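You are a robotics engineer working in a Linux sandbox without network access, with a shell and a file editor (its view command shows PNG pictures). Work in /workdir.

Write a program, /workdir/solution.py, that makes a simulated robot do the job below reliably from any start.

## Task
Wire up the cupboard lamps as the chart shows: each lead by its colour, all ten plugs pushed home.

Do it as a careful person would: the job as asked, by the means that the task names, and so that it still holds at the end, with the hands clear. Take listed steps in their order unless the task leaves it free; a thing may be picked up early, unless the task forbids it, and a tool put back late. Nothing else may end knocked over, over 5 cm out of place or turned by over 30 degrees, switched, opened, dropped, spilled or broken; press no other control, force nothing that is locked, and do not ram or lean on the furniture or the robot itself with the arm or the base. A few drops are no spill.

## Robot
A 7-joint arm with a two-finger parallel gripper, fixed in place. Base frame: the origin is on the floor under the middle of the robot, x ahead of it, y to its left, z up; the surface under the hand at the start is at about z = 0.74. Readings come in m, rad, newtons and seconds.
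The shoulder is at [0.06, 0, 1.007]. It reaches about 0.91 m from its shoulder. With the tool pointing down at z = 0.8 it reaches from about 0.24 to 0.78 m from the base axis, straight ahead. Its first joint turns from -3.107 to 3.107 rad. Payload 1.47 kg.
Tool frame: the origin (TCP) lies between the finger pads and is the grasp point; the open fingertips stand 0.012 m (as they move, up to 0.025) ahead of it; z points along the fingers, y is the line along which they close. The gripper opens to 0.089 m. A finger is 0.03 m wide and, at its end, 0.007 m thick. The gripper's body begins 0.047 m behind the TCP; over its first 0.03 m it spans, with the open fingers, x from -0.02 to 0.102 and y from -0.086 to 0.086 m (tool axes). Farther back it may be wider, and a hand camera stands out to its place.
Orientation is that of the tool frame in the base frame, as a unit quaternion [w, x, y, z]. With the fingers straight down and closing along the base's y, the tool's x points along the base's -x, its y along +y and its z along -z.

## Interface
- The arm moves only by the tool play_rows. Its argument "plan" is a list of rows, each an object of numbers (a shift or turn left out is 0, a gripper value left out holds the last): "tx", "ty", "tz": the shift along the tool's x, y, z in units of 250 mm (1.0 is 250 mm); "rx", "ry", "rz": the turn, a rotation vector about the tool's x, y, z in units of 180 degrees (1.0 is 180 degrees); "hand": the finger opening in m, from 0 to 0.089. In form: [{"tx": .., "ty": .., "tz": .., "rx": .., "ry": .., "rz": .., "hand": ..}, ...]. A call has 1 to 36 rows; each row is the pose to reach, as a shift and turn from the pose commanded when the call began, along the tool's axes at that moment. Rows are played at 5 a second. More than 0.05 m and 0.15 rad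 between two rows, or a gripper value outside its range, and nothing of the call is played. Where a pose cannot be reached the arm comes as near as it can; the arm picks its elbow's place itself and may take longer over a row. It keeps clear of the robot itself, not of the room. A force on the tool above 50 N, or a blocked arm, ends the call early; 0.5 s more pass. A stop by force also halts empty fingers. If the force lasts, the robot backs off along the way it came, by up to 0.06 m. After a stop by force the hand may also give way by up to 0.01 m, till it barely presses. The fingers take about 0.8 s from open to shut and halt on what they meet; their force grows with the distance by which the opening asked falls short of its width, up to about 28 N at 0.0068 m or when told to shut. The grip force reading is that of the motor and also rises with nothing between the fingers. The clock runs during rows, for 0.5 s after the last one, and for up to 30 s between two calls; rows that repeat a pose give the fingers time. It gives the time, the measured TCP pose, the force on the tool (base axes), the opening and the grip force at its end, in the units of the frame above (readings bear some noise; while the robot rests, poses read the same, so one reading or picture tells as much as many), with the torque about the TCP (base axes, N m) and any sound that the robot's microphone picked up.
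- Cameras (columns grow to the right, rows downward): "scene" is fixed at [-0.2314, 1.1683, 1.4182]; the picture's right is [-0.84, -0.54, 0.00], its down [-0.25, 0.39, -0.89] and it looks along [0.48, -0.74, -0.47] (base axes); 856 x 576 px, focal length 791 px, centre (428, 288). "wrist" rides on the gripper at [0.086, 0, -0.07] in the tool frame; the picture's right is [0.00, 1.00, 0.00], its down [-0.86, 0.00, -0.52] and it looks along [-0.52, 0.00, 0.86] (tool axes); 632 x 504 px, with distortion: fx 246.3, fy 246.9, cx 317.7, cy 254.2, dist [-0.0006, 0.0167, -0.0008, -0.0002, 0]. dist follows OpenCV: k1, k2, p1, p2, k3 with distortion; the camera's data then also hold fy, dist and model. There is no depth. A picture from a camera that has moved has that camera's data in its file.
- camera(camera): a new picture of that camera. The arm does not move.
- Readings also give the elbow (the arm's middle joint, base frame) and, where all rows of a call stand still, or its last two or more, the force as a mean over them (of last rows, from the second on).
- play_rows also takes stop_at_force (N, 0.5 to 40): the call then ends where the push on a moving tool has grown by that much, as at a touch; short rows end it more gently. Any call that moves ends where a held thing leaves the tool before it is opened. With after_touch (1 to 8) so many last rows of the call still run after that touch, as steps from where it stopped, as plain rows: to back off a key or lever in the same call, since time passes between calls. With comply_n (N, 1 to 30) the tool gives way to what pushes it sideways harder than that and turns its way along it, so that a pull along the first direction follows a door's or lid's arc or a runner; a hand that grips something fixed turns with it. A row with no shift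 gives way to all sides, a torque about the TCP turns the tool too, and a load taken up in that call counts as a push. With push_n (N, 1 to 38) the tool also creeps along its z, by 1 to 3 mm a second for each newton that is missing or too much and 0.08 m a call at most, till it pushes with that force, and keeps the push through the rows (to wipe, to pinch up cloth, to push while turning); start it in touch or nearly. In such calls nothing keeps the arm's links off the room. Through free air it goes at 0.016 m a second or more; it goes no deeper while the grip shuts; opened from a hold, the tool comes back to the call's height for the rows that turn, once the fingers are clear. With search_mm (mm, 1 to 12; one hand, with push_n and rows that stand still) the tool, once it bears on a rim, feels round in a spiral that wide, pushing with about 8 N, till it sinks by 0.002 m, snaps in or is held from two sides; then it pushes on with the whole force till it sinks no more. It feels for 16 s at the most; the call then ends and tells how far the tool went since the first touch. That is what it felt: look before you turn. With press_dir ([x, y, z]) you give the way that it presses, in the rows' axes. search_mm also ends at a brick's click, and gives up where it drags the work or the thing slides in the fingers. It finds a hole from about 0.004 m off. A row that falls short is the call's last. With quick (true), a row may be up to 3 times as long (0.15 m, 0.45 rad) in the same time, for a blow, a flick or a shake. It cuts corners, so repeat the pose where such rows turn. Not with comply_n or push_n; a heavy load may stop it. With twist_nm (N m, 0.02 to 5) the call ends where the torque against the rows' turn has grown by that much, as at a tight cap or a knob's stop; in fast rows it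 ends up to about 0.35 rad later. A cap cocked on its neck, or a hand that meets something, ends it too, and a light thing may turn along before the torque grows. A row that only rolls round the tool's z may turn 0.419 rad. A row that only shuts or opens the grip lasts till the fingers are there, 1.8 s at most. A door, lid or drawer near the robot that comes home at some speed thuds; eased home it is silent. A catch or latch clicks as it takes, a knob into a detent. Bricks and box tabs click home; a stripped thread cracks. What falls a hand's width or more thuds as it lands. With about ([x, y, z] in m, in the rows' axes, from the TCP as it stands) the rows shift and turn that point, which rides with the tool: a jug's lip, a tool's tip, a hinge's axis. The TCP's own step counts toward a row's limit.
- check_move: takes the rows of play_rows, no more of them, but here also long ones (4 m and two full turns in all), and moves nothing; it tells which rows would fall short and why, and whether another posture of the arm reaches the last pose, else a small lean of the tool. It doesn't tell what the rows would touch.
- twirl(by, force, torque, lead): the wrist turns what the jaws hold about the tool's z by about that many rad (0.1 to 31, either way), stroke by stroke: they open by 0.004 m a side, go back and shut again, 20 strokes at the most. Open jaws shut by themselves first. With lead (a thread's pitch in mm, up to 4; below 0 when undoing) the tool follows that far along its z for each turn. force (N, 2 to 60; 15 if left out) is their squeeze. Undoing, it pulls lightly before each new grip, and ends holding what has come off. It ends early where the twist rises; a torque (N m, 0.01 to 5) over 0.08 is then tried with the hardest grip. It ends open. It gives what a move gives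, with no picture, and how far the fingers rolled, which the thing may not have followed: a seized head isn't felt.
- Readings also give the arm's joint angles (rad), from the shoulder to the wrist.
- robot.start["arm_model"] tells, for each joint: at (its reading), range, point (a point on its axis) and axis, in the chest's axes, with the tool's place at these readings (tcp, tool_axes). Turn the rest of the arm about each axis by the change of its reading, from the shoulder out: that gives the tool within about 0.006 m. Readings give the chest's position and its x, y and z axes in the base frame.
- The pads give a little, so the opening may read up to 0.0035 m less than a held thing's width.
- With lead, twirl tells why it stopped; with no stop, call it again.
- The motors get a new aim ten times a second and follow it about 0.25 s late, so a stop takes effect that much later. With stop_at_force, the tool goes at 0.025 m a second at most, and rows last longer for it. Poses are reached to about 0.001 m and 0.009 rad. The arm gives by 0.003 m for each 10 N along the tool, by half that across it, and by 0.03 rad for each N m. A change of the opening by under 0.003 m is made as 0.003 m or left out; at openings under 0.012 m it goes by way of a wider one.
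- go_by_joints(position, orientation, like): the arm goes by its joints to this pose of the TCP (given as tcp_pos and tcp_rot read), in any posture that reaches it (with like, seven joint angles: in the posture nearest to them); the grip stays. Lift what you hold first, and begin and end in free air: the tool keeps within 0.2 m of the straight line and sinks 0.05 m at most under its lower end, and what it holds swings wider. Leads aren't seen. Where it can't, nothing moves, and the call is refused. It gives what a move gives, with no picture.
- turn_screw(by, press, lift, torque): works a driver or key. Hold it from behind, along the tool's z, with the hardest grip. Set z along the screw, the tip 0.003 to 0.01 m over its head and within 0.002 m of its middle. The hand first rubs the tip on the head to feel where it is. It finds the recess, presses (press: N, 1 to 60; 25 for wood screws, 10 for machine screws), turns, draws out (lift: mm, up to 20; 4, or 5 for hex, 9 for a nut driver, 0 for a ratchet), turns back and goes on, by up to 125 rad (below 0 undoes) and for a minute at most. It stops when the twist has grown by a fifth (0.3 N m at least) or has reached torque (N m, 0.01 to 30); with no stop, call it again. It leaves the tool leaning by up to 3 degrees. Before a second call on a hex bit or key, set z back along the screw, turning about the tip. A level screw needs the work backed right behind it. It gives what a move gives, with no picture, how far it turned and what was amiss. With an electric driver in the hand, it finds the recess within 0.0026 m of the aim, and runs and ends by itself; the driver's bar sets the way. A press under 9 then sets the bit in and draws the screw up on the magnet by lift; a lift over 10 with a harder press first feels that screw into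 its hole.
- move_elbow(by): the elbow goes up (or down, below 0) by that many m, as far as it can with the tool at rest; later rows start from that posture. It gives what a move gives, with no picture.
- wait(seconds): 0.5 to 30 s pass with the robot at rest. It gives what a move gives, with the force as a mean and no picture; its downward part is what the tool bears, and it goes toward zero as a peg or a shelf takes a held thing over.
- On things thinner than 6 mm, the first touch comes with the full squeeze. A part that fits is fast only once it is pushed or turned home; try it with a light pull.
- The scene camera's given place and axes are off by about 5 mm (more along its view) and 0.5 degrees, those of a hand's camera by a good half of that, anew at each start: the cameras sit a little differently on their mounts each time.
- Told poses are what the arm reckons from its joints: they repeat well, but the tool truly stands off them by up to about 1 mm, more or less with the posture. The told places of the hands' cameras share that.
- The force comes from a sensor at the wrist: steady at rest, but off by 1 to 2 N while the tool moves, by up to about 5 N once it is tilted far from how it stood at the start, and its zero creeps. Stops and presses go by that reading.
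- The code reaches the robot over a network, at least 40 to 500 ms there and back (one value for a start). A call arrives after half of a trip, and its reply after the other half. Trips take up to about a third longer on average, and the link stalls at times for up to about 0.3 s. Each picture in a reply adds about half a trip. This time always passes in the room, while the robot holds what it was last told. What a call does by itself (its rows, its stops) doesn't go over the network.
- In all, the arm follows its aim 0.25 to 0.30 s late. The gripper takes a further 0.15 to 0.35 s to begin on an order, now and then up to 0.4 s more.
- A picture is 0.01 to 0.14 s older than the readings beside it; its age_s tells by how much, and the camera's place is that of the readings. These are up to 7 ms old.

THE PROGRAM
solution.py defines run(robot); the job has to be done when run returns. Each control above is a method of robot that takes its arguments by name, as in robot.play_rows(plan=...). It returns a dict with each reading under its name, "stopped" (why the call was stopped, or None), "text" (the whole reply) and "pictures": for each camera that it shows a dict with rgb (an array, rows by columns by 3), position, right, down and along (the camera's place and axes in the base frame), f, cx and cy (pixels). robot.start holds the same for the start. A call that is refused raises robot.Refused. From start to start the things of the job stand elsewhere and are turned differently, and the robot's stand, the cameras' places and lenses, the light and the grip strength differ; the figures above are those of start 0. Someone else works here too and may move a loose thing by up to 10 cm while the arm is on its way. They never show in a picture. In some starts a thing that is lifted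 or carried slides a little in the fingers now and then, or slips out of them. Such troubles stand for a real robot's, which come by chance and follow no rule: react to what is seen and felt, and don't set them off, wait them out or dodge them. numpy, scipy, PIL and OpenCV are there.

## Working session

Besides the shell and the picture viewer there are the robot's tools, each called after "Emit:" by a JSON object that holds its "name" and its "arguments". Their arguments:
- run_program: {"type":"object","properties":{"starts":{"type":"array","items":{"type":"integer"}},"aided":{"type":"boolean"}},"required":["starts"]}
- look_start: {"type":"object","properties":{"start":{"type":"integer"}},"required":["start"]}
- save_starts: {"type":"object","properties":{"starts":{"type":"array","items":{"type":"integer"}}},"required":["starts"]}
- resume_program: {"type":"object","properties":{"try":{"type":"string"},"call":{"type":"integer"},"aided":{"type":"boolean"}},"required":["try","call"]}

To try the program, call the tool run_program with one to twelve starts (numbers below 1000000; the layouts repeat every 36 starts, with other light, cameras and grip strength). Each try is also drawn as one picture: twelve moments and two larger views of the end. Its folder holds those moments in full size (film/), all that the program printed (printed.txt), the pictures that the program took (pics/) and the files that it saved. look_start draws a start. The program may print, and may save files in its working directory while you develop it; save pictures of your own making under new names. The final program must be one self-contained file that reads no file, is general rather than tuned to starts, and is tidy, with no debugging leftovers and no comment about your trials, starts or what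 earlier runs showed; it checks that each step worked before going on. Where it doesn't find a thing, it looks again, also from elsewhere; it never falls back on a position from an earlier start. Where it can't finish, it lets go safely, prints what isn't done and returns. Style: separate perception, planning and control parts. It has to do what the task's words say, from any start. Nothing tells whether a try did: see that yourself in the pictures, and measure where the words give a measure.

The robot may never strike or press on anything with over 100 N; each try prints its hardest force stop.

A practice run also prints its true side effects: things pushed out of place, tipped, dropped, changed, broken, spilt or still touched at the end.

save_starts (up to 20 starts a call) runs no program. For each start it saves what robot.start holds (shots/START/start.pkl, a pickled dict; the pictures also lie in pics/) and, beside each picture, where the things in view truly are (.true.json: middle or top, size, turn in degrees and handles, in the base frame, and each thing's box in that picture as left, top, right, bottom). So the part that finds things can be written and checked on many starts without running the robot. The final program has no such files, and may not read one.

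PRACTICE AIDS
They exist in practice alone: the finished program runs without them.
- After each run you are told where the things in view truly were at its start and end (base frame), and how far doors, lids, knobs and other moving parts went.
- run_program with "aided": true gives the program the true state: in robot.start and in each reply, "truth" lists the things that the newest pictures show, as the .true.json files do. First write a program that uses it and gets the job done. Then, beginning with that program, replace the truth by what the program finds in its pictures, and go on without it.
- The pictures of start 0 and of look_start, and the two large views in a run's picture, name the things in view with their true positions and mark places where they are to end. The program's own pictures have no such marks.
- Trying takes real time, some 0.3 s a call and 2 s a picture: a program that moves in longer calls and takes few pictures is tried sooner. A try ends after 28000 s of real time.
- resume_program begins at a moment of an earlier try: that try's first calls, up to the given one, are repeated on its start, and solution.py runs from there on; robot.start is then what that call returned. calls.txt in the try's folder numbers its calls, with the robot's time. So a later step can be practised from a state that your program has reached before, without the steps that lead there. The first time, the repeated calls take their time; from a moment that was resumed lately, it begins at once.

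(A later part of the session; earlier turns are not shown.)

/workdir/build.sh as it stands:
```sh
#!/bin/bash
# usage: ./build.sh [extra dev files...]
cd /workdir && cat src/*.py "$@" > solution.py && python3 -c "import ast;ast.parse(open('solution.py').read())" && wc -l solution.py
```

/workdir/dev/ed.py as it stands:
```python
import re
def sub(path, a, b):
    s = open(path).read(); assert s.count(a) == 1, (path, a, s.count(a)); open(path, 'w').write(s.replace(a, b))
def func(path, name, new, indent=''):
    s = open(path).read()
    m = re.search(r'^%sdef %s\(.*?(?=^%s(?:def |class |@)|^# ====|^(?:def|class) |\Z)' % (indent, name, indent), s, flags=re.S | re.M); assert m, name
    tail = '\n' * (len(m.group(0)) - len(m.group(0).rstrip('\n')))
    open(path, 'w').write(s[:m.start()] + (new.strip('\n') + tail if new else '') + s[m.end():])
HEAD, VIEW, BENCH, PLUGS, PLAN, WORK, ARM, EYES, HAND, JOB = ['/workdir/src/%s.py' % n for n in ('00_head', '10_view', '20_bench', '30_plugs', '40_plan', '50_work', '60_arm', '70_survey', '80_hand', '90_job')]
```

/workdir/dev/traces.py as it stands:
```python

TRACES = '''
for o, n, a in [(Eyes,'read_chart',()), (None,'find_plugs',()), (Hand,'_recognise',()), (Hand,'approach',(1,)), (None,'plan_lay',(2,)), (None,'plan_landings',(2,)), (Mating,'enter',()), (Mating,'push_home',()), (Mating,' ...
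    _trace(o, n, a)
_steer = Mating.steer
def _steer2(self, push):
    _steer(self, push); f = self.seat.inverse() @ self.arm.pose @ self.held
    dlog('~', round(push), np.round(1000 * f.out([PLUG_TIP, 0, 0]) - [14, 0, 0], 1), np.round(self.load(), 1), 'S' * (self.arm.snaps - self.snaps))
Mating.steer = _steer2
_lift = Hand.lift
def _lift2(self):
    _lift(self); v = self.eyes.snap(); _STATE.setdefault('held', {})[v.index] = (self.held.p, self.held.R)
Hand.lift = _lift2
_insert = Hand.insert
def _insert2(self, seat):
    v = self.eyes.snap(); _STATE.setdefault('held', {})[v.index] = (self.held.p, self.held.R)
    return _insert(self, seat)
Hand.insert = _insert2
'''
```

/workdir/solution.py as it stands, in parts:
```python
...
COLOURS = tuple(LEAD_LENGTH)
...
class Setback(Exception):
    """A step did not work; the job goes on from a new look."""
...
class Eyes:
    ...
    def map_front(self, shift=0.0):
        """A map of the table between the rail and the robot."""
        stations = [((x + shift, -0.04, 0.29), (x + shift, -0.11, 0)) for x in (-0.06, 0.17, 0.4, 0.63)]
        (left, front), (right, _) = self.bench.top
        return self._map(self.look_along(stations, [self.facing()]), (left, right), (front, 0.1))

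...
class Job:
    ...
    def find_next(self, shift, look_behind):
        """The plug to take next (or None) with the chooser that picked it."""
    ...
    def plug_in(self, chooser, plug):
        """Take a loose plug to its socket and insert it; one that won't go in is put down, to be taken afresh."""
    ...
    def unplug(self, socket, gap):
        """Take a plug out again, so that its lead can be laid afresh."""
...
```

```bash
cd /workdir; sed -n 1575,1690p runs/014_start0/solution.py; cat src/40_plan.py
```

```text
        self.bench, self.kinematics = self.eyes.bench, self.arm.kinematics
        self.wiring = {}
        self.home = set()  # the sockets whose plugs have been pushed home
        self.front = None  # the latest map of the table in front of the rail
        self.at_work = []  # the leads that the present step is about
        self.setbacks = Counter()  # for each lead
        self.in_a_row = 0  # setbacks since the last step that worked
        self.misses = []  # places at which taking a plug failed

    def run(self):
        try:
            self.eyes.survey()
            self.wiring = self.eyes.read_chart()
            self.work()
        except Setback as setback:
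            print(f"Stopping: {setback}.")
        self.eyes.withdraw()
        undone = [socket for socket in SOCKETS if socket not in self.home]
        print(f"Not done: no plug is home in {', '.join(undone)}." if undone else "All ten plugs are home.")

    def work(self):
        for _ in range(self.MOST_STEPS):
            try:
                if not self.step():
                    return
                self.in_a_row = 0
            except Setback as setback:
                print(f"Setback with {', '.join(self.at_work)}: {setback}.")
                self.setbacks.update(self.at_work)
                self.in_a_row += 1
                self.hand.free_itself()
            if self.arm.knocks >= self.MOST_KNOCKS:
                raise Setback("the arm keeps meeting something that it does not see")

    def sockets_of(self, colour, plugged):
        return [socket for socket in self.wiring[colour] if (socket in self.bench.plugged) == plugged]

    def open_leads(self):
        """The leads that are not done yet and that are still worth trying."""
        return [colour for colour in COLOURS
                if not self.home.issuperset(self.wiring[colour]) and self.setbacks[colour] < self.MOST_SETBACKS]

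    def step(self):
        """Look, and do the next thing; tells whether there was anything to do."""
        shift = (0.0, 0.06, -0.06)[self.in_a_row % 3]
        self.at_work = self.open_leads()
        self.front = self.eyes.map_front(shift)
        gaps = self.check_sockets()
        leads = self.at_work = self.open_leads()
        if not leads:
            return False
        begun = [socket for colour in leads for socket in self.sockets_of(colour, plugged=True)]
        if not begun:
            self.begin_lead(shift)
            return True
        socket = min(begun, key=lambda socket: socket in self.home)
        self.at_work = [self.bench.plugged[socket]]
        if self.in_a_row % 4 == 3:
            self.unplug(socket, gaps[socket])
        elif socket not in self.home:
            self.press_home(socket, gaps[socket])
        else:
            self.finish_lead(socket)
        return True

    def check_sockets(self):
        """See that the plugs are still in their sockets; returns how far each stands out."""
        gaps = {socket: socket_gap(self.front.views, self.bench, socket) for socket in self.bench.plugged}
        for socket, gap in gaps.items():
            if gap is None or gap > self.PROUD or socket not in self.home:
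                gap = gaps[socket] = self.eyes.inspect_socket(socket)
            if gap is None:
                del self.bench.plugged[socket]
            if gap is None or gap > self.PROUD:
                self.home.discard(socket)
        return gaps

    def choose(self, plugs, table_map):
        """The plug to take next, or None."""
        wiring = {colour: self.wiring[colour] for colour in self.at_work}
        return next(iter(rank_plugs(self.kinematics, self.bench, wiring, plugs, table_map, self.misses)), None)

    def take(self, plug, plugs):
        if plug is None:
            raise Setback("no plug that can be taken is in sight")
        self.at_work = [plug.colour]
        self.misses.append(plug.frame.p)
        self.hand.grip(self.hand.approach(plug, plugs, self.sockets_of(plug.colour, plugged=False)))
        self.hand.lift()

    def begin_lead(self, shift):
        """Take a loose lead by one plug, lay it out so that its other plug lies free, and plug it in."""
        hand = self.hand
        plugs = find_plugs(self.front)
        plug = self.choose(plugs, self.front)
        if plug is None:
            back = self.eyes.map_back(shift)
            plugs += find_plugs(back)
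            plug = self.choose(plugs, back)
        self.take(plug, plugs)
        colour = plug.colour
        tail = next((other.frame.p for other in plugs if other.colour == colour and other is not plug), None)
        taken = self.front.taken(but=colour)
        for socket, landing in plan_landings(self.kinematics, self.bench, colour, self.wiring[colour], taken):
            seat = plan_insertion(self.kinematics, self.bench, socket, hand.held)
            way = seat and plan_lay(self.kinematics, self.bench, colour, self.arm.aim, hand.held, tail, landing,
                                    hand.before(seat))
            if way:
                lift, rest = way
                hand.carry(*lift, careful=True)
                hand.carry(*rest)
                return self.plug_in(colour, socket, seat)
        raise Setback("no way was found to lay the lead out")

    def finish_lead(self, first):
        """Plug in the other end of the lead that is home in the first socket."""
# ======================================================================================
# Planning: the arm's reach and the hand's room
# ======================================================================================

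FINGERS_DOWN = np.diag([1.0, -1.0, -1.0])
CAMERA_PLACE = np.array([0.086, 0.0, -0.07])
CAMERA_TILT = np.radians(31)


def tool_axes(yaw, roll=0.0, pitch=0.0):
    """Fingers down with the camera's side towards `yaw`; a pitch leans the fingers that way."""
    return turn([0, 0, yaw]) @ turn([roll, 0, 0]) @ turn([0, -pitch, 0]) @ FINGERS_DOWN


class Kinematics:
    """The arm's joints, solved with the elbow up over the line from the shoulder to the wrist."""

    FREE = [0, 1, 3, 4, 5, 6]

    def __init__(self, start):
        model = start["arm_model"]
        chest = Frame(np.array(start["chest position"]), np.array(start["chest axes"]).T)
        self.zero = np.array(model["at"])
        self.points, self.axes = chest.out(model["point"]), unit(np.array(model["axis"]) @ chest.R.T)
        axes = Rotation.from_matrix(chest.R @ np.array(model["tool_axes"]).T).as_matrix()
        self.tool = Frame(chest.out(model["tcp"]), axes)
        self.shoulder = self.points[1]
        self.limits = np.array(model["range"]) + [0.05, -0.05]
        self.limits[3, 0] = 0.68  # the elbow stays bent
        self.limits[5, 0] = 0.12  # the wrist stays bent

    def bearing(self, point):
        return np.arctan2(point[1] - self.shoulder[1], point[0] - self.shoulder[0])

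    def forward(self, joints):
        moved, points, axes = Frame(np.zeros(3), np.eye(3)), [], []
        for point, axis, change in zip(self.points, self.axes, joints - self.zero):
            points.append(moved.out(point))
            axes.append(moved.R @ axis)
            rotation = turn(axis * change)
            moved = moved @ Frame(point - rotation @ point, rotation)
        return moved @ self.tool, np.array(points), np.array(axes)

    def solve(self, pose):
        """Joint angles for this tool pose, or None if it is out of easy reach."""
        if np.linalg.norm(pose.out([0, 0, -0.247]) - self.shoulder) > 0.73:
            return None
        _, _, _, yaw, _, _ = self.coordinates(pose)
        bearing = self.bearing(pose.p)
        joints = np.array([bearing, 0, 0, 2.0, 0, 1.1, np.clip(bearing - yaw, -3.0, 3.0)])
        for _ in range(25):
            tool, points, axes = self.forward(joints)
            error = np.r_[pose.p - tool.p, 0.3 * tool.R @ turn_between(tool.R, pose.R)]
            if np.linalg.norm(error) < 3e-4:
                return joints if np.all(between(joints, *self.limits.T)) else None
            jacobian = np.r_[np.cross(axes, tool.p - points).T, 0.3 * axes.T][:, self.FREE]
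            change = jacobian.T @ np.linalg.solve(jacobian @ jacobian.T + 1e-4 * np.eye(6), error)
            joints[self.FREE] += change * min(1.0, 0.5 / np.abs(change).max())
        return None

    def coordinates(self, pose):
        """Place, yaw, roll and pitch; between two of these the last joint never meets its end."""
        yaw, roll, pitch = Rotation.from_matrix(pose.R @ FINGERS_DOWN).as_euler("ZXY")
        bearing = self.bearing(pose.p)
        return np.r_[pose.p, bearing + wrap(yaw - bearing), roll, -pitch]

    def blend(self, a, b, shares):
        """Poses on the way from a to b."""
        first, last = self.coordinates(a), self.coordinates(b)
        return [Frame(c[:3], tool_axes(*c[3:])) for c in first + np.outer(shares, last - first)]


@lru_cache(maxsize=1)
def hand_points():
    """Points all over the gripper's surface, densest on the fingers."""
    points = []
    for part in hand_parts(OPENING):
        count = 7 if part[:, 2].max() > 0 else 5
        shares = np.linspace(0, 1, count)
        for level in shares:
            a, b, c, d = part[:4] + level * (part[4:] - part[:4])
            for u, v in product(shares, repeat=2):
                if level == 0 or u in (0, 1) or v in (0, 1):
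                    points.append((1 - v) * (a + u * (b - a)) + v * (d + u * (c - d)))
    return np.array(points)


def clearance(poses, boxes):
    """The least distance of the gripper from the boxes, over these poses."""
    points = np.concatenate([pose.out(hand_points()) for pose in poses])
    return min((box.distance(points).min() for box in boxes), default=np.inf)


def plan_view(kinematics, boxes, eye, target, yaws):
    """A tool pose with the camera at or near the eye and the target in open sight, or None.

    `yaws` are the preferred directions of the camera's side of the hand.
    """
    eye, target = np.array(eye, float), np.array(target, float)
    outward = kinematics.bearing(eye)
    easy = kinematics.shoulder + 0.5 * np.array([np.cos(outward), np.sin(outward), 0])
    for give in (0.0, 0.03, 0.06, 0.1, 0.15):
        place = eye + give * unit(np.r_[(easy - eye)[:2], 1e-6]) + UP * give / 2
        for yaw, pitch in product([*yaws, outward], (0.0, 0.25, 0.5, 0.75, 1.0, 1.25, -0.25)):
            axes = tool_axes(yaw, 0, pitch)
            pose = Frame(place - axes @ CAMERA_PLACE, axes)
            back, side, ahead = (target - place) @ axes @ turn([0, -CAMERA_TILT, 0]) * [-1, 1, 1]
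            if not (between(back, -0.72 * ahead, 0.0) and abs(side) < 0.95 * ahead):
                continue
            if (pose.out(hand_points())[:, 2].min() > TABLE_Z + 0.05
                    and clearance([pose], boxes) > 0.015 and kinematics.solve(pose) is not None):
                return pose
    return None


def raised(pose, height):
    return pose.shifted(UP * max(0.0, height - pose.p[2]))


def swing_is_free(kinematics, bench, joints, goal):
    """Whether the hand stays clear when all joints turn evenly from these angles to those of the goal."""
    last = kinematics.solve(goal)
    if last is None:
        return False
    poses = [kinematics.forward(angles)[0] for angles in np.linspace(joints, last, 15)]
    lowest = min(pose.out(hand_points())[:, 2].min() for pose in poses)
    return lowest > TABLE_Z + 0.075 and clearance(poses, bench.boxes()) > 0.025


def plan_travel(kinematics, bench, start, goal):
    """Waypoints that take the empty hand from one pose to another, over the rail and round the chart."""
    def free(route):
        poses = [pose for a, b in zip([start] + route, route) for pose in kinematics.blend(a, b, np.linspace(0, 1, 7))]
        return clearance(poses, bench.boxes()) >= min(0.015, at_ends - 0.001)

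    at_ends = clearance([start, goal], bench.boxes())
    low = TABLE_Z + 0.085
    routes = [[raised(start, height), raised(goal, height), goal] for height in (low, low + 0.05)]
    if bench.rail is not None:
        def over_rail(pose):
            along, depth, _ = bench.rail.into(pose.p)
            return raised(pose, low + 0.06).shifted(-bench.rail.R[:, 1] * max(0.0, depth - 0.02))
        routes.append([raised(start, low + 0.06), over_rail(start), over_rail(goal), raised(goal, low + 0.06), goal])
    return next(filter(free, routes), routes[-1])
```

```bash
cd /workdir; cat src/10_view.py src/20_bench.py; cat dev/lg.py dev/load.py dev/mkstate.py
```

```text
# ======================================================================================
# Perception: pictures
# ======================================================================================

@lru_cache(maxsize=4)
def pixel_rays(shape, focal, centre, dist):
    """The unit ray of each pixel, in the camera's axes."""
    matrix = np.array([[focal[0], 0, centre[0]], [0, focal[1], centre[1]], [0, 0, 1]])
    pixels = np.indices(shape)[::-1].reshape(2, -1).T.astype(np.float32)
    flat = cv2.undistortPoints(pixels[:, None], matrix, np.array(dist))[:, 0]
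    return unit(np.c_[flat, np.ones(len(flat))]).reshape(*shape, 3).astype(np.float32)


def blur(image, sigma):
    return cv2.GaussianBlur(np.asarray(image, np.float32), (0, 0), sigma)


def local_mean(image, weight, sigma, default):
    """A wide weighted blur, which tends to the default where there is no weight."""
    size = image.shape[1::-1]
    weight = weight.astype(np.float32)[..., None]
    stack = cv2.resize(np.dstack([image * weight, weight]), None, fx=0.25, fy=0.25, interpolation=cv2.INTER_AREA)
    stack = blur(stack, sigma / 4)
    mean = (stack[..., :-1] + 0.01 * default) / (stack[..., -1:] + 0.01)
    return cv2.resize(mean.astype(np.float32), size)


class View:
    """One wrist picture, with its camera and what its pixels show.

    `mount` is how the camera truly sits relative to its told place: a shift and a turn.
    """

    def __init__(self, picture, tool, opening, bench, mount):
        self.picture, self.tool, self.opening, self.bench = picture, tool, opening, bench
        self.rgb = np.asarray(picture["rgb"])
        self.shape = self.rgb.shape[:2]
        axes = np.array([picture["right"], picture["down"], picture["along"]], float).T
        self.told = Frame(np.array(picture["position"], float), Rotation.from_matrix(axes).as_matrix())
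        self.camera = self.told.offset(mount[:3], mount[3:])
        self.focal = (float(picture["f"]), float(picture.get("fy", picture["f"])))
        self.centre = (float(picture["cx"]), float(picture["cy"]))
        self.dist = tuple(float(k) for k in picture.get("dist", np.zeros(5)))

    def renewed(self, mount):
        """The same picture, read with what is now known of the camera and the bench."""
        return View(self.picture, self.tool, self.opening, self.bench, mount)

    def project(self, points, camera=None):
        local = (camera or self.camera).into(points)
        depth = np.maximum(local[..., 2], 1e-3)
        x, y = np.clip(local[..., 0] / depth, -4, 4), np.clip(local[..., 1] / depth, -4, 4)
        k1, k2, p1, p2, k3 = self.dist
        r2 = x * x + y * y
        gain = 1 + r2 * (k1 + r2 * (k2 + r2 * k3))
        bent = [x * gain + 2 * p1 * x * y + p2 * (r2 + 2 * x * x), y * gain + p1 * (r2 + 2 * y * y) + 2 * p2 * x * y]
        return np.stack(bent, axis=-1) * self.focal + self.centre

    def sample(self, image, points):
        """The image's values where a 2-D array of points shows; 0 outside the picture."""
        pixels = self.project(points).astype(np.float32)
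        return cv2.remap(np.asarray(image, np.float32), pixels[..., 0], pixels[..., 1], cv2.INTER_LINEAR)

    def outline(self, parts, margin):
        """Mask of convex parts, widened by a margin in pixels."""
        mask = np.zeros(self.shape, np.uint8)
        for part in parts:
            if self.camera.into(part)[:, 2].max() > 0.02:
                cv2.fillConvexPoly(mask, cv2.convexHull(np.round(self.project(part)).astype(np.int32)), 1)
        return cv2.dilate(mask, np.ones((2 * margin + 1,) * 2, np.uint8)) > 0

    @cached_property
    def rays(self):
        return pixel_rays(self.shape, self.focal, self.centre, self.dist) @ self.camera.R.T.astype(np.float32)

    @cached_property
    def open_sight(self):
        """The pixels that the gripper doesn't cover."""
        parts = hand_parts(self.opening)
        fingers = self.outline([self.tool.out(part) for part in parts[:6]], 6)
        palm_row = self.project(self.tool.out([0.024, 0, -0.047]))[1]
        fingers[int(min(palm_row, 0.84 * self.shape[0])):] = True
        return ~fingers

    @cached_property
    def rail_range(self):
        """For each pixel, how far away the rail or a unit on it is."""
        return self._range(self.bench.rail_boxes())

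    @cached_property
    def chart_range(self):
        return self._range(self.bench.chart_boxes())

    def _range(self, boxes):
        coarse = np.ascontiguousarray(self.rays[::2, ::2])
        nearest = np.full(coarse.shape[:2], np.inf, np.float32)
        for box in boxes:
            nearest = np.minimum(nearest, box.hit(self.camera.p, coarse))
        nearest = cv2.erode(np.minimum(nearest, 9).astype(np.float32), np.ones((3, 3), np.uint8))
        return nearest.repeat(2, 0).repeat(2, 1)[:self.shape[0], :self.shape[1]]

    @cached_property
    def over_table(self):
        """The pixels in open sight whose rays end on the table top, unless something stands on it."""
        reach = (self.camera.p[2] - TABLE_Z) / np.maximum(-self.rays[..., 2], 0.02)
        if self.bench.rail is None:
            inside = reach < 0.7
        else:
            inside = self.bench.table_margin(self.camera.p + self.rays * reach[..., None]) > 0.003
        return inside & self.open_sight & (self.chart_range > 5)

    @cached_property
    def on_table(self):
        return self.over_table & (self.rail_range > 5)

    @cached_property
    def tones(self):
        """Per pixel: log red over green, log green over blue, log brightness."""
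        level = np.log(blur(self.rgb, 0.7) + 6)
        return np.dstack([level[..., 0] - level[..., 1], level[..., 1] - level[..., 2], level[..., 1]])

    @cached_property
    def wood(self):
        """The tones of the bare table near each pixel, with its light, shade and sheen."""
        region = self.on_table if self.on_table.sum() > 2000 else self.open_sight
        warmth = self.tones[..., 0] + self.tones[..., 1]
        low, high = np.percentile(warmth[region], [40, 90])
        usual = np.median(self.tones[region & (warmth >= low) & (warmth <= high)], axis=0)
        off = self.tones - usual
        bare = region & (warmth > 0.55 * (usual[0] + usual[1])) & (off[..., 0] < 0.15) & (off[..., 1] < 0.2)
        bare = cv2.erode(bare.astype(np.uint8), np.ones((3, 3), np.uint8))
        return local_mean(self.tones, bare, 12, usual)

    @cached_property
    def relative(self):
        return self.tones - self.wood

    @cached_property
    def paleness(self):
        """0 for wood, about 1 for anything white, grey or black."""
        return -(self.relative[..., 0] + self.relative[..., 1]) / np.clip(self.wood[..., 0] + self.wood[..., 1], 0.3, 0.62)

    @cached_property
    def darkness(self):
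        """How much darker each pixel is than its surroundings, for things no wider than a plug."""
        size = 2 * int(0.013 * self.focal[0] / max(self.camera.p[2] - TABLE_Z, 0.1)) + 1
        level = np.ascontiguousarray(self.tones[..., 2])
        return cv2.morphologyEx(level, cv2.MORPH_BLACKHAT, cv2.getStructuringElement(cv2.MORPH_ELLIPSE, (size, size)))

    @cached_property
    def evidence(self):
        """For each lead colour, how much each pixel shows it (0 to 1); grey counts as black too."""
        red_green, green_blue = self.relative[..., 0], self.relative[..., 1]
        blue = ramp(-(self.tones[..., 0] + self.tones[..., 1]) - 0.4 * (red_green + green_blue), 0.45, 0.85)
        red = ramp(red_green - 0.3 * np.maximum(green_blue, 0), 0.1, 0.36)
        yellow = ramp(green_blue - np.abs(red_green), 0.14, 0.46)
        plain = (1 - blue) * (1 - red) * (1 - yellow)
        grey = ramp(self.paleness, 0.25, 0.7) * plain
        black = np.maximum(grey, ramp(self.darkness, 0.35, 0.8) * plain)
        return {"red": red, "yellow": yellow, "blue": blue, "black": black, "grey": grey}

    def telling(self, colour, place=None):
        """The pixels that tell whether something of this colour is at this place, or on the table."""
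        if colour in ("black", "grey"):
            mask = self.on_table
        else:
            distance = 5 if place is None else np.linalg.norm(place - self.camera.p)
            mask = self.open_sight & (self.rail_range > distance) & (self.chart_range > 5)
        seats = [self.bench.seat(socket) for socket in self.bench.plugged]
        others = [plug_box(seat).corners() for seat in seats if place is None or np.linalg.norm(seat.p - place) > 0.015]
        return mask & ~self.outline(others, 2)


def grid(frame, xs, ys, z=0.0):
    """Points of a plane in this frame; rows go along y."""
    x, y = np.meshgrid(xs, ys)
    return frame.out(np.dstack([x, y, np.full_like(x, z)]))


def mosaic(views, images, masks, points):
    """The mean of the images over the points, nearer views counting more; and where anything was seen."""
    total = weights = 0.0
    for view, image, mask in zip(views, images, masks):
        weight = (view.sample(mask, points) > 0.99) / np.linalg.norm(points - view.camera.p, axis=-1) ** 6
        values = view.sample(image, points).reshape(*weight.shape, -1)
        total, weights = total + values * weight[..., None], weights + weight
    return (total / np.maximum(weights, 1e-9)[..., None]).astype(np.float32), weights > 0


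def peak(scores):
    """Row and column of the highest score, to a fraction of a pixel."""
    index = np.unravel_index(scores.argmax(), scores.shape)
    place = np.array(index, float)
    for axis, line in enumerate((scores[:, index[1]], scores[index[0]])):
        i = index[axis]
        if 0 < i < len(line) - 1:
            place[axis] += 0.5 * (line[i - 1] - line[i + 1]) / min(line[i - 1] - 2 * line[i] + line[i + 1], -1e-9)
    return place


# ======================================================================================
# Perception: rail, sockets, table and chart
# ======================================================================================

def match_on_table(views, images, masks, around, spans, z, pattern, pattern_spans, step=0.004):
    """Find a pattern(x, y) on a level plane, turned by up to 20 degrees from the frame `around`.

    Returns the pattern's frame and the correlation.
    """
    xs, ys = (np.arange(a, b, step) for a, b in spans)
    px, py = (np.arange(a, b, step) for a, b in pattern_spans)
    template = blur(pattern(*np.meshgrid(px, py)), 0.8)
    full_contrast = ((template - template.mean(axis=(0, 1))) ** 2).sum()
    middle = np.array([xs.mean(), ys.mean(), 0])
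    best = None, -1.0

    def trial(angle):
        frame = around.offset(middle, (0, 0, angle)).offset(-middle)
        picture, _ = mosaic(views, images, masks, grid(frame, xs, ys, z))
        contrast = cv2.matchTemplate(picture, template, cv2.TM_CCOEFF) / full_contrast
        scores = np.nan_to_num(cv2.matchTemplate(picture, template, cv2.TM_CCOEFF_NORMED)) * ramp(contrast, 0.1, 0.3)
        row, column = peak(scores)
        return frame.offset((xs[0] + column * step - px[0], ys[0] + row * step - py[0], 0)), scores.max()

    angle = 0.0
    for reach, count in ((20, 11), (2, 5), (0.5, 3)):
        for candidate in angle + np.radians(np.linspace(-reach, reach, count)):
            found = trial(candidate)
            if found[1] > best[1]:
                best, angle = found, candidate
    return best


def find_rail(views):
    """The rail's frame, to a few mm: a pale strip on the wood with one dark and five bright units."""
    def pattern(x, y):
        strip = between(x, *RAIL_SPAN) & between(y, -0.003, 0.083)
        shade = -0.2 * strip
        for index, (a, b, _) in enumerate(UNITS):
            shade[between(x, a, b) & between(y, 0, UNIT_DEPTH)] = 0.3 if index else -0.6
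        return np.dstack([strip, shade])

    images = [blur(np.dstack([np.clip(view.paleness, 0, 1), np.clip(view.relative[..., 2], -0.7, 0.4)]), 1.5)
              for view in views]
    frame, score = match_on_table(
        views, images, [view.open_sight for view in views], level_frame(0, 0, TABLE_Z, -np.pi / 2),
        ((-0.92, 0.56), (0.22, 0.95)), 0.052, pattern, ((-0.16, 0.75), (-0.04, 0.125)))
    return frame if score > 0.5 else None


def spot_sockets(view, rail, slack):
    """(socket index, pixel) of each socket's ring that the view shows within `slack` of its expected place."""
    step, half = 0.00035, 24
    radius = np.hypot(*np.meshgrid(*[np.arange(-half, half + 1) * step] * 2))
    shifts = int(slack / step)
    offsets = np.arange(-half - shifts, half + shifts + 1) * step
    grey = view.rgb.astype(np.float32).mean(axis=2)
    found = []
    for index, along in enumerate(SOCKETS.values()):
        face = rail.offset((along, 0, SOCKET_HEIGHT), (np.pi / 2, 0, 0))
        sight = face.into(view.camera.p)
        if np.linalg.norm(sight) > 0.26 or unit(sight)[2] < 0.35:
            continue
        if view.sample(view.open_sight, grid(face, [-0.008, 0.008], [-0.008, 0.008])).min() < 1:
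            continue
        ring, housing = (0.75, 1.0) if index else (1.0, 0.3)
        template = blur(np.select([radius < 0.0033, radius < 0.0074], [0.0, ring], housing), 1.5)
        scores = cv2.matchTemplate(view.sample(grey, grid(face, offsets, offsets)), template, cv2.TM_CCOEFF_NORMED)
        place = peak(scores) - shifts
        if scores.max() > 0.88 and np.abs(place).max() < shifts - 1:
            found.append((index, view.project(face.out([place[1] * step, place[0] * step, 0]))))
    return found


def fit_sockets(views, rail, mount):
    """Refine the rail's frame and the camera's mount so that all socket sightings agree.

    Returns both, and whether the sightings bear the result out.
    """
    places = np.array([(along, 0, SOCKET_HEIGHT) for along in SOCKETS.values()])
    spread = np.array([0.02, 0.02, 0.0007, 0.05] + [0.004] * 3 + [0.008] * 3)
    start, x = rail, np.r_[np.zeros(4), mount]
    for slack in (0.016, 0.014, 0.004):
        sightings = [(view, spot_sockets(view.renewed(x[4:]), rail, slack)) for view in views]
        sightings = [(view, [i for i, _ in seen], np.array([px for _, px in seen])) for view, seen in sightings if seen]
        if len(sightings) < 3:
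            return start, mount, False

        def errors(x):
            sockets = start.offset(x[:3], (0, 0, x[3])).out(places)
            misses = [view.project(sockets[indices], view.told.offset(x[4:7], x[7:])) - pixels
                      for view, indices, pixels in sightings]
            return np.r_[np.concatenate(misses).ravel() / 0.5, x / spread]

        fit = least_squares(errors, x, x_scale=spread, loss="soft_l1")
        x = fit.x
        rail = start.offset(x[:3], (0, 0, x[3]))
    seen = {index for _, indices, _ in sightings for index in indices}
    sound = len(seen) >= 6 and len(sightings) > 0.7 * len(views) and np.median(np.abs(fit.fun[:-len(x)])) < 1.2
    return rail.shifted(UP * (TABLE_Z - rail.p[2])), x[4:], sound


def find_table(views, bench):
    """The corners of the table top in the rail frame, as far as the wood can be seen to go."""
    step = 0.004
    xs, ys = np.arange(-0.36, 0.96, step), np.arange(-0.36, -0.02, step)
    tones, seen = mosaic(views, [blur(view.tones, 1.5) for view in views], [view.open_sight for view in views],
                         grid(bench.rail, xs, ys))
    near = seen & between(xs, *RAIL_SPAN) & between(ys, -0.12, -0.03)[:, None]
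    usual = np.median(tones[near], axis=0)
    wood = seen & (tones[..., 1] > 0.68 * usual[1]) & (tones[..., 0] > 0.55 * usual[0])

    def edge(is_wood, places):
        return places[np.argmax(np.cumsum(is_wood - 0.5))]

    columns = between(xs, *RAIL_SPAN)
    front = edge((wood[:, columns].sum(axis=1) / np.maximum(seen[:, columns].sum(axis=1), 1))[::-1], ys[::-1])
    share = wood[ys > front].sum(axis=0) / np.maximum(seen[ys > front].sum(axis=0), 1)
    left, right = edge(share[xs < 0][::-1], xs[xs < 0][::-1]), edge(share[xs > 0], xs[xs > 0])
    return (left, front), (right, bench.top[1][1])


def find_chart(views, bench):
    """The frame of the chart's foot: a straight pale edge behind the rail."""
    def pattern(x, y):
        return (np.abs(x) < CHART_WIDTH / 2) & (y > 0)

    images = [np.clip(view.paleness, 0, 1) * (1 - view.evidence["blue"]) * ramp(view.relative[..., 2], -0.5, -0.15)
              for view in views]
    frame, score = match_on_table(
        views, images, [view.open_sight & (view.rail_range > 5) for view in views], bench.rail,
        ((-0.3, 0.9), (0.05, 0.4)), 0.002, pattern, ((-0.25, 0.25), (-0.028, 0.024)), step=0.003)
    return frame if score > 0.6 else None


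INKS = {"black": (0.82, 0.82, 0.8), "grey": (0.36, 0.33, 0.28), "red": (0.2, 0.8, 0.78),
        "yellow": (0.0, 0.2, 0.8), "blue": (0.82, 0.6, 0.2)}  # the share of red, green and blue light they take


def read_chart(view, sheet):
    """For each colour, the two sockets that the chart joins with it; None if it can't be read.

    The chart draws the terminals side by side in the order of the sockets, each with its lead below it.
    """
    points = grid(sheet, np.arange(-0.19, 0.2, 0.001), np.arange(0.11, 0.21, 0.001))
    picture = blur(view.sample(view.rgb, points), 0.6)
    paper = blur(cv2.morphologyEx(picture, cv2.MORPH_CLOSE, np.ones((31, 31), np.uint8)), 3)
    names = [colour for colour in COLOURS for _ in range(2)]
    votes = Counter()
    for row in 1 - picture / np.maximum(paper, 1):
        strength = row.max(axis=1)
        strokes, count = label(strength > 0.2)
        if count == len(SOCKETS):
            inks = np.array([row[np.argmax(strength * (strokes == i + 1))] for i in range(count)])
            misfit = np.linalg.norm(inks[:, None] - [INKS[name] for name in names], axis=2)
            terminals, choices = linear_sum_assignment(misfit)
            if misfit[terminals, choices].max() < 0.45:
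                votes[tuple(names[i] for i in choices)] += 1
    if not votes or max(votes.values()) < max(6, 0.8 * sum(votes.values())):
        return None
    colours = max(votes, key=votes.get)
    return {colour: [socket for socket, c in zip(SOCKETS, colours) if c == colour] for colour in COLOURS}


#!/usr/bin/env python3
"""lg.py RUN [from to]: compact log view; without range a digest.  RUN may be a prefix like 014"""
import sys,re,glob,os
def short(l):
    l=re.sub(r"'stops so far[^']*',? ?",'',l); l=l.replace('the force on the tool changed by as much as was asked','force').replace("; the commanded pose now lies on the row's line, as far along as the tool got",' (line)').replace("{'stop_at_force': ",'{').replace(', ',',').replace('.0,',',').replace('.0]',']')
    l=re.sub(r'(?<![0-9])0\.','.',l)
    return l[:260]
runs=sorted(glob.glob(f'/workdir/runs/{sys.argv[1]}')) or sorted(glob.glob(f'/workdir/runs/{sys.argv[1]}_*'),key=lambda r:int(r.split('start')[-1]))
for run in runs:
  L=open(run+'/log.txt').read().split('\n')
  if len(sys.argv)>2:
    a,b=int(sys.argv[2]),int(sys.argv[3]); n=0
    for i,l in enumerate(L):
        m=re.match(r'  #(\d+)',l)
        if m: n=int(m.group(1))
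        if a<=n<=b and 'find_plugs' not in l and not (i+1<len(L) and L[i+1].startswith('~')): print(short(l))
  else:
    n=0; out=os.path.basename(run)+':'; snapped=False; t=0
    for l in L:
        m=re.match(r'  #(\d+)',l)
        if m: n=int(m.group(1))
        m=re.search(r' t ([0-9.]+) ',l)
        if m: t=m.group(1)
        if l.startswith('> approach'): out+=f" |{n} {l.split()[2][:3]}"; snapped=False
        elif l.startswith('~') and l.rstrip().endswith('S') and not snapped:
            v=re.findall(r'\[([^\]]*)\]',l); out+=' %.0fN'%-float(v[1].split(',')[0]); snapped=True
        elif l.startswith('> enter') and 'False' in l: out+=' miss'
        elif l.startswith('> feel'): out+=' feel'
        elif l.startswith('> push_home') and 'False' in l: out+=' nosnap'
        elif l.startswith('> inspect_socket'): out+=' insp('+l[17:].replace(' -> ',' ')+')'
        elif l.startswith(('> press_home','> unplug')): out+=' '+l[2:].split(' ->')[0]; snapped=False
        elif l.startswith('! step'): out+=f" !{n}"+l.split('SETBACK')[-1][:60]+'\n   '
        elif l.startswith(('Trace','  File','*')) : out+='\n'+l
        elif l.startswith('real'): out+=f' t={t} real={float(l.split()[1]):.0f}'
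        if 'stopped' in l and 'passed its limit' in l: out+=f' HARD#{n}'
        if 'out of reach,' in l: out+=f' OOR#{n}'
        if 'heard' in l and 'snap' not in l: out+=' (%s#%d)'%(re.search(r"heard: ([^']*)",l).group(1),n)
    print(out[:2500])
import glob, pickle
exec(''.join(open(f).read() for f in sorted(glob.glob('/workdir/src/*.py'))))
np.set_printoptions(precision=4, suppress=True, linewidth=170)
class Data:
    def __init__(s, d):
        D = pickle.load(open(d + '/data.pkl', 'rb')); s.D = D; s.extra = D['extra']; s.mount = D['mount']
        s.bench = Bench(); s.bench.rail = D['rail'] and Frame(*D['rail']); s.bench.chart = D['chart'] and Frame(*D['chart']); s.bench.top = D['top']
    def view(s, i):
        v = s.D['views'][i]; p = dict(v['picture']); p['rgb'] = cv2.imdecode(p['rgb'], 1)
        w = View(p, Frame(*v['tool']), v['opening'], s.bench, s.mount); w.truth = v['truth']; w.index = i
        return w
def tile(ims, n, path='/workdir/v/a.png'):
    h = max(i.shape[0] for i in ims); w = max(i.shape[1] for i in ims)
    ims = [np.pad(i, ((0, h - i.shape[0]), (0, w - i.shape[1]), (0, 0))) for i in ims]
    ims += [ims[0] * 0] * (-len(ims) % n)
    cv2.imwrite(path, np.vstack([np.hstack(ims[i:i + n]) for i in range(0, len(ims), n)])[:, :, ::-1])
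#!/usr/bin/env python3
"""mkstate.py RUN : write dev/state.py with the surveyed state of that run embedded"""
import sys,pickle,re
run=sys.argv[1]; s=int(re.search(r'start(\d+)',run).group(1))
D=pickle.load(open(f'/workdir/runs/{run}/data.pkl','rb'))
S=pickle.load(open(f'/workdir/shots/{s%36}/start.pkl','rb'))
import numpy as np
L=lambda x:[np.asarray(y).tolist() for y in x]
st={k:S[k] for k in ('arm_model','chest position','chest axes')}
import json
st=json.loads(json.dumps(st,default=lambda a:np.asarray(a).tolist()))
open('/workdir/dev/state.py','w').write(f'''
def resumed_job(robot, plugged=()):
    robot.start = dict(robot.start); robot.start.update({st!r})
    job = Job(robot); b = job.bench
    b.rail = Frame(*map(np.array, {L(D['rail'])!r})); b.chart = Frame(*map(np.array, {L(D['chart'])!r})); b.top = {np.array(D['top']).tolist()!r}
    job.eyes.mount = np.array({D['mount'].tolist()!r})
    job.wiring = {{'black': ['power unit OUT', 'dimmer IN'], 'grey': ['dimmer OUT', 'splitter IN'], 'red': ['splitter C', 'sink lamp'], 'yellow': ['splitter B', 'rack lamp'], 'blue': ['splitter A', 'coffee lamp']}}
    for c in plugged:
        for s in job.wiring.get(c, [c]): b.plugged[s] = [k for k, v in job.wiring.items() if s in v][0]
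    return job
''')
```

```bash
cd /workdir; git init -q . 2>/dev/null; printf 'runs\nshots\npics\nv\nstart0\n' > .gitignore; python3 - <<'E'
exec(open('dev/ed.py').read())
sub(JOB, '''    def check_sockets(self):''', '''    def leads_to_do(self):
        """The leads that are not done yet; one that keeps giving trouble waits for the others."""
        rounds = {colour: self.setbacks[colour] // self.PATIENCE
                  for colour in COLOURS if not self.home.issuperset(self.wiring[colour])}
        return [colour for colour in rounds if rounds[colour] == min(rounds.values())]

    def step(self):
        """Look, and do the next thing; tells whether there was anything to do."""
        shift = (0.0, 0.06, -0.06)[self.in_a_row % 3]
        self.at_work = self.leads_to_do()
        self.front = self.eyes.map_front(shift)
        gaps = self.check_sockets()
        self.at_work = self.leads_to_do()
        if not self.at_work:
            return False
        plugged = self.bench.plugged
        begun = sorted((socket for socket in plugged if plugged[socket] in self.at_work), key=self.home.__contains__)
        if begun and begun[0] not in self.home:
            self.at_work = [plugged[begun[0]]]
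            mend = self.unplug if self.in_a_row % 4 == 3 else self.press_home
            mend(begun[0], gaps[begun[0]])
            return True
        chooser, plug = self.find_next(shift, look_behind=len(begun) < len(self.at_work))
        if plug is not None:
            self.plug_in(chooser, plug)
        elif begun and self.in_a_row:
            self.at_work = [plugged[begun[0]]]
            self.unplug(begun[0], gaps[begun[0]])
        else:
            raise Setback("no plug that can be taken is in sight")
        return True

    def check_sockets(self):''')
E
./build.sh dev/traces.py dev/hook.py; git add -A >/dev/null; git -c user.name=a -c user.email=a@b commit -qm "restore step"; python3 -m pyflakes solution.py 2>&1 | head; cat dev/pl0.py
```

```text
1895 solution.py
python3.13: No module named pyflakes
exec(open('/workdir/dev/load.py').read())
import sys, time
W = {'black': ['power unit OUT', 'dimmer IN'], 'grey': ['dimmer OUT', 'splitter IN'], 'red': ['splitter C', 'sink lamp'], 'yellow': ['splitter B', 'rack lamp'], 'blue': ['splitter A', 'coffee lamp']}
for run, fi, bi in (('014_start7', 10, 81), ('014_start2', 10, None), ('014_start6', 10, None)):
    d = Data('/workdir/runs/' + run); b = d.bench; s = int(run.split('start')[1])
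    kin = Kinematics(pickle.load(open(f'/workdir/shots/{s}/start.pkl', 'rb'))); t = time.time()
    (l, f), (r, bk) = b.top
    front = TableMap([d.view(fi + k) for k in range(4)], b.rail, (l, r), (f, 0.1), PLUG_HALF)
    plugs = find_plugs(front, Counter(COLOURS * 2))
    if bi: plugs += find_plugs(TableMap([d.view(bi + k) for k in range(4)], b.rail, (l, r), (0, bk), PLUG_HALF), Counter(blue=2))
    print(run, round(time.time() - t, 1)); ch = Chooser(kin, b, W, front, plugs)
    for p in plugs:
        t = time.time(); g = plan_grasp(kin, b, p.frame, front.taken(), plugs, W[p.colour]); r = g and ch.route(p, g.hover(), g.held)
        print('  ', p.colour, b.rail.into(p.frame.p)[:2].round(3), round(p.match, 2), g and round(g.cost, 2), r and r.socket, [round(x.cost, 2) for x in ch.landings(p.colour)][:4], round(time.time() - t, 1))
    print(ch.choose(plugs, front.taken(), lambda p: 0).colour)bash: git: command not found
bash: git: command not found
```

```bash
cd /workdir; rm -rf .git .gitignore; mkdir -p dev/bak; cp -r src dev/bak/src_$(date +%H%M); python3 dev/pl0.py
```

```text
014_start7 3.5
   red [ 0.537 -0.06 ] 0.94 0.0 splitter C [np.float64(0.19), np.float64(0.19), np.float64(0.2), np.float64(0.21)] 0.3
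   yellow [ 0.658 -0.107] 0.94 0.0 splitter B [np.float64(0.19), np.float64(0.19), np.float64(0.2), np.float64(0.21)] 0.3
   red [ 0.316 -0.028] 0.93 2.4 splitter C [np.float64(0.19), np.float64(0.19), np.float64(0.2), np.float64(0.21)] 0.2
   yellow [ 0.286 -0.076] 0.92 0.0 splitter B [np.float64(0.19), np.float64(0.19), np.float64(0.2), np.float64(0.21)] 0.2
   black [-0.033 -0.176] 0.9 0.0 power unit OUT [np.float64(0.29), np.float64(0.3), np.float64(0.3), np.float64(0.34)] 0.3
   black [ 0.149 -0.086] 0.87 0.0 power unit OUT [np.float64(0.29), np.float64(0.3), np.float64(0.3), np.float64(0.34)] 0.2
   grey [-0.129 -0.052] 0.79 0.96 dimmer OUT [np.float64(0.27), np.float64(0.28), np.float64(0.29), np.float64(0.29)] 0.3
   grey [ 0.042 -0.161] 0.73 2.42 dimmer OUT [np.float64(0.27), np.float64(0.28), np.float64(0.29), np.float64(0.29)] 0.2
   blue [0.007 0.169] 0.94 None None [np.float64(0.33), np.float64(0.37), np.float64(0.4), np.float64(0.5)] 0.3
   blue [0.548 0.136] 0.9 0.0 splitter A [np.float64(0.33), np.float64(0.37), np.float64(0.4), np.float64(0.5)] 0.2
black
014_start2 3.2
   red [ 0.562 -0.038] 0.95 2.1 splitter C [np.float64(0.71), np.float64(0.73), np.float64(0.75), np.float64(0.78)] 0.3
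   yellow [ 0.659 -0.094] 0.95 0.0 splitter B [np.float64(0.15), np.float64(0.2), np.float64(0.21), np.float64(0.32)] 0.3
   red [ 0.35  -0.109] 0.94 0.0 splitter C [np.float64(0.71), np.float64(0.73), np.float64(0.75), np.float64(0.78)] 0.1
   yellow [ 0.296 -0.182] 0.93 0.9 splitter B [np.float64(0.15), np.float64(0.2), np.float64(0.21), np.float64(0.32)] 0.1
   black [ 0.196 -0.192] 0.91 0.0 dimmer IN [np.float64(0.55), np.float64(0.56), np.float64(0.57), np.float64(0.58)] 0.3
   black [-0.005 -0.162] 0.9 0.0 dimmer IN [np.float64(0.55), np.float64(0.56), np.float64(0.57), np.float64(0.58)] 0.1
   grey [-0.083 -0.054] 0.81 0.54 dimmer OUT [np.float64(0.81), np.float64(0.83), np.float64(0.84), np.float64(0.86)] 0.3
   grey [ 0.104 -0.131] 0.77 0.0 dimmer OUT [np.float64(0.81), np.float64(0.83), np.float64(0.84), np.float64(0.86)] 0.1
black
014_start6 2.3
   yellow [ 0.606 -0.17 ] 0.93 0.36 splitter B [np.float64(0.38), np.float64(0.39), np.float64(0.57), np.float64(0.59)] 0.3
   red [ 0.5  -0.06] 0.93 0.0 splitter C [np.float64(0.3), np.float64(0.32), np.float64(0.39), np.float64(0.42)] 0.3
   red [ 0.279 -0.088] 0.92 0.0 splitter C [np.float64(0.3), np.float64(0.32), np.float64(0.39), np.float64(0.42)] 0.1
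   yellow [ 0.235 -0.203] 0.91 1.03 splitter B [np.float64(0.38), np.float64(0.39), np.float64(0.57), np.float64(0.59)] 0.1
   black [ 0.158 -0.05 ] 0.88 0.0 power unit OUT [np.float64(0.98), np.float64(1.0), np.float64(1.0), np.float64(1.03)] 0.3
   grey [-0.02  -0.129] 0.88 0.0 splitter IN [np.float64(0.26), np.float64(0.27), np.float64(0.27), np.float64(0.29)] 0.3
   grey [ 0.18  -0.094] 0.87 0.0 splitter IN [np.float64(0.26), np.float64(0.27), np.float64(0.27), np.float64(0.29)] 0.1
   black [-0.046 -0.041] 0.84 1.3 power unit OUT [np.float64(0.98), np.float64(1.0), np.float64(1.0), np.float64(1.03)] 0.2
red
```

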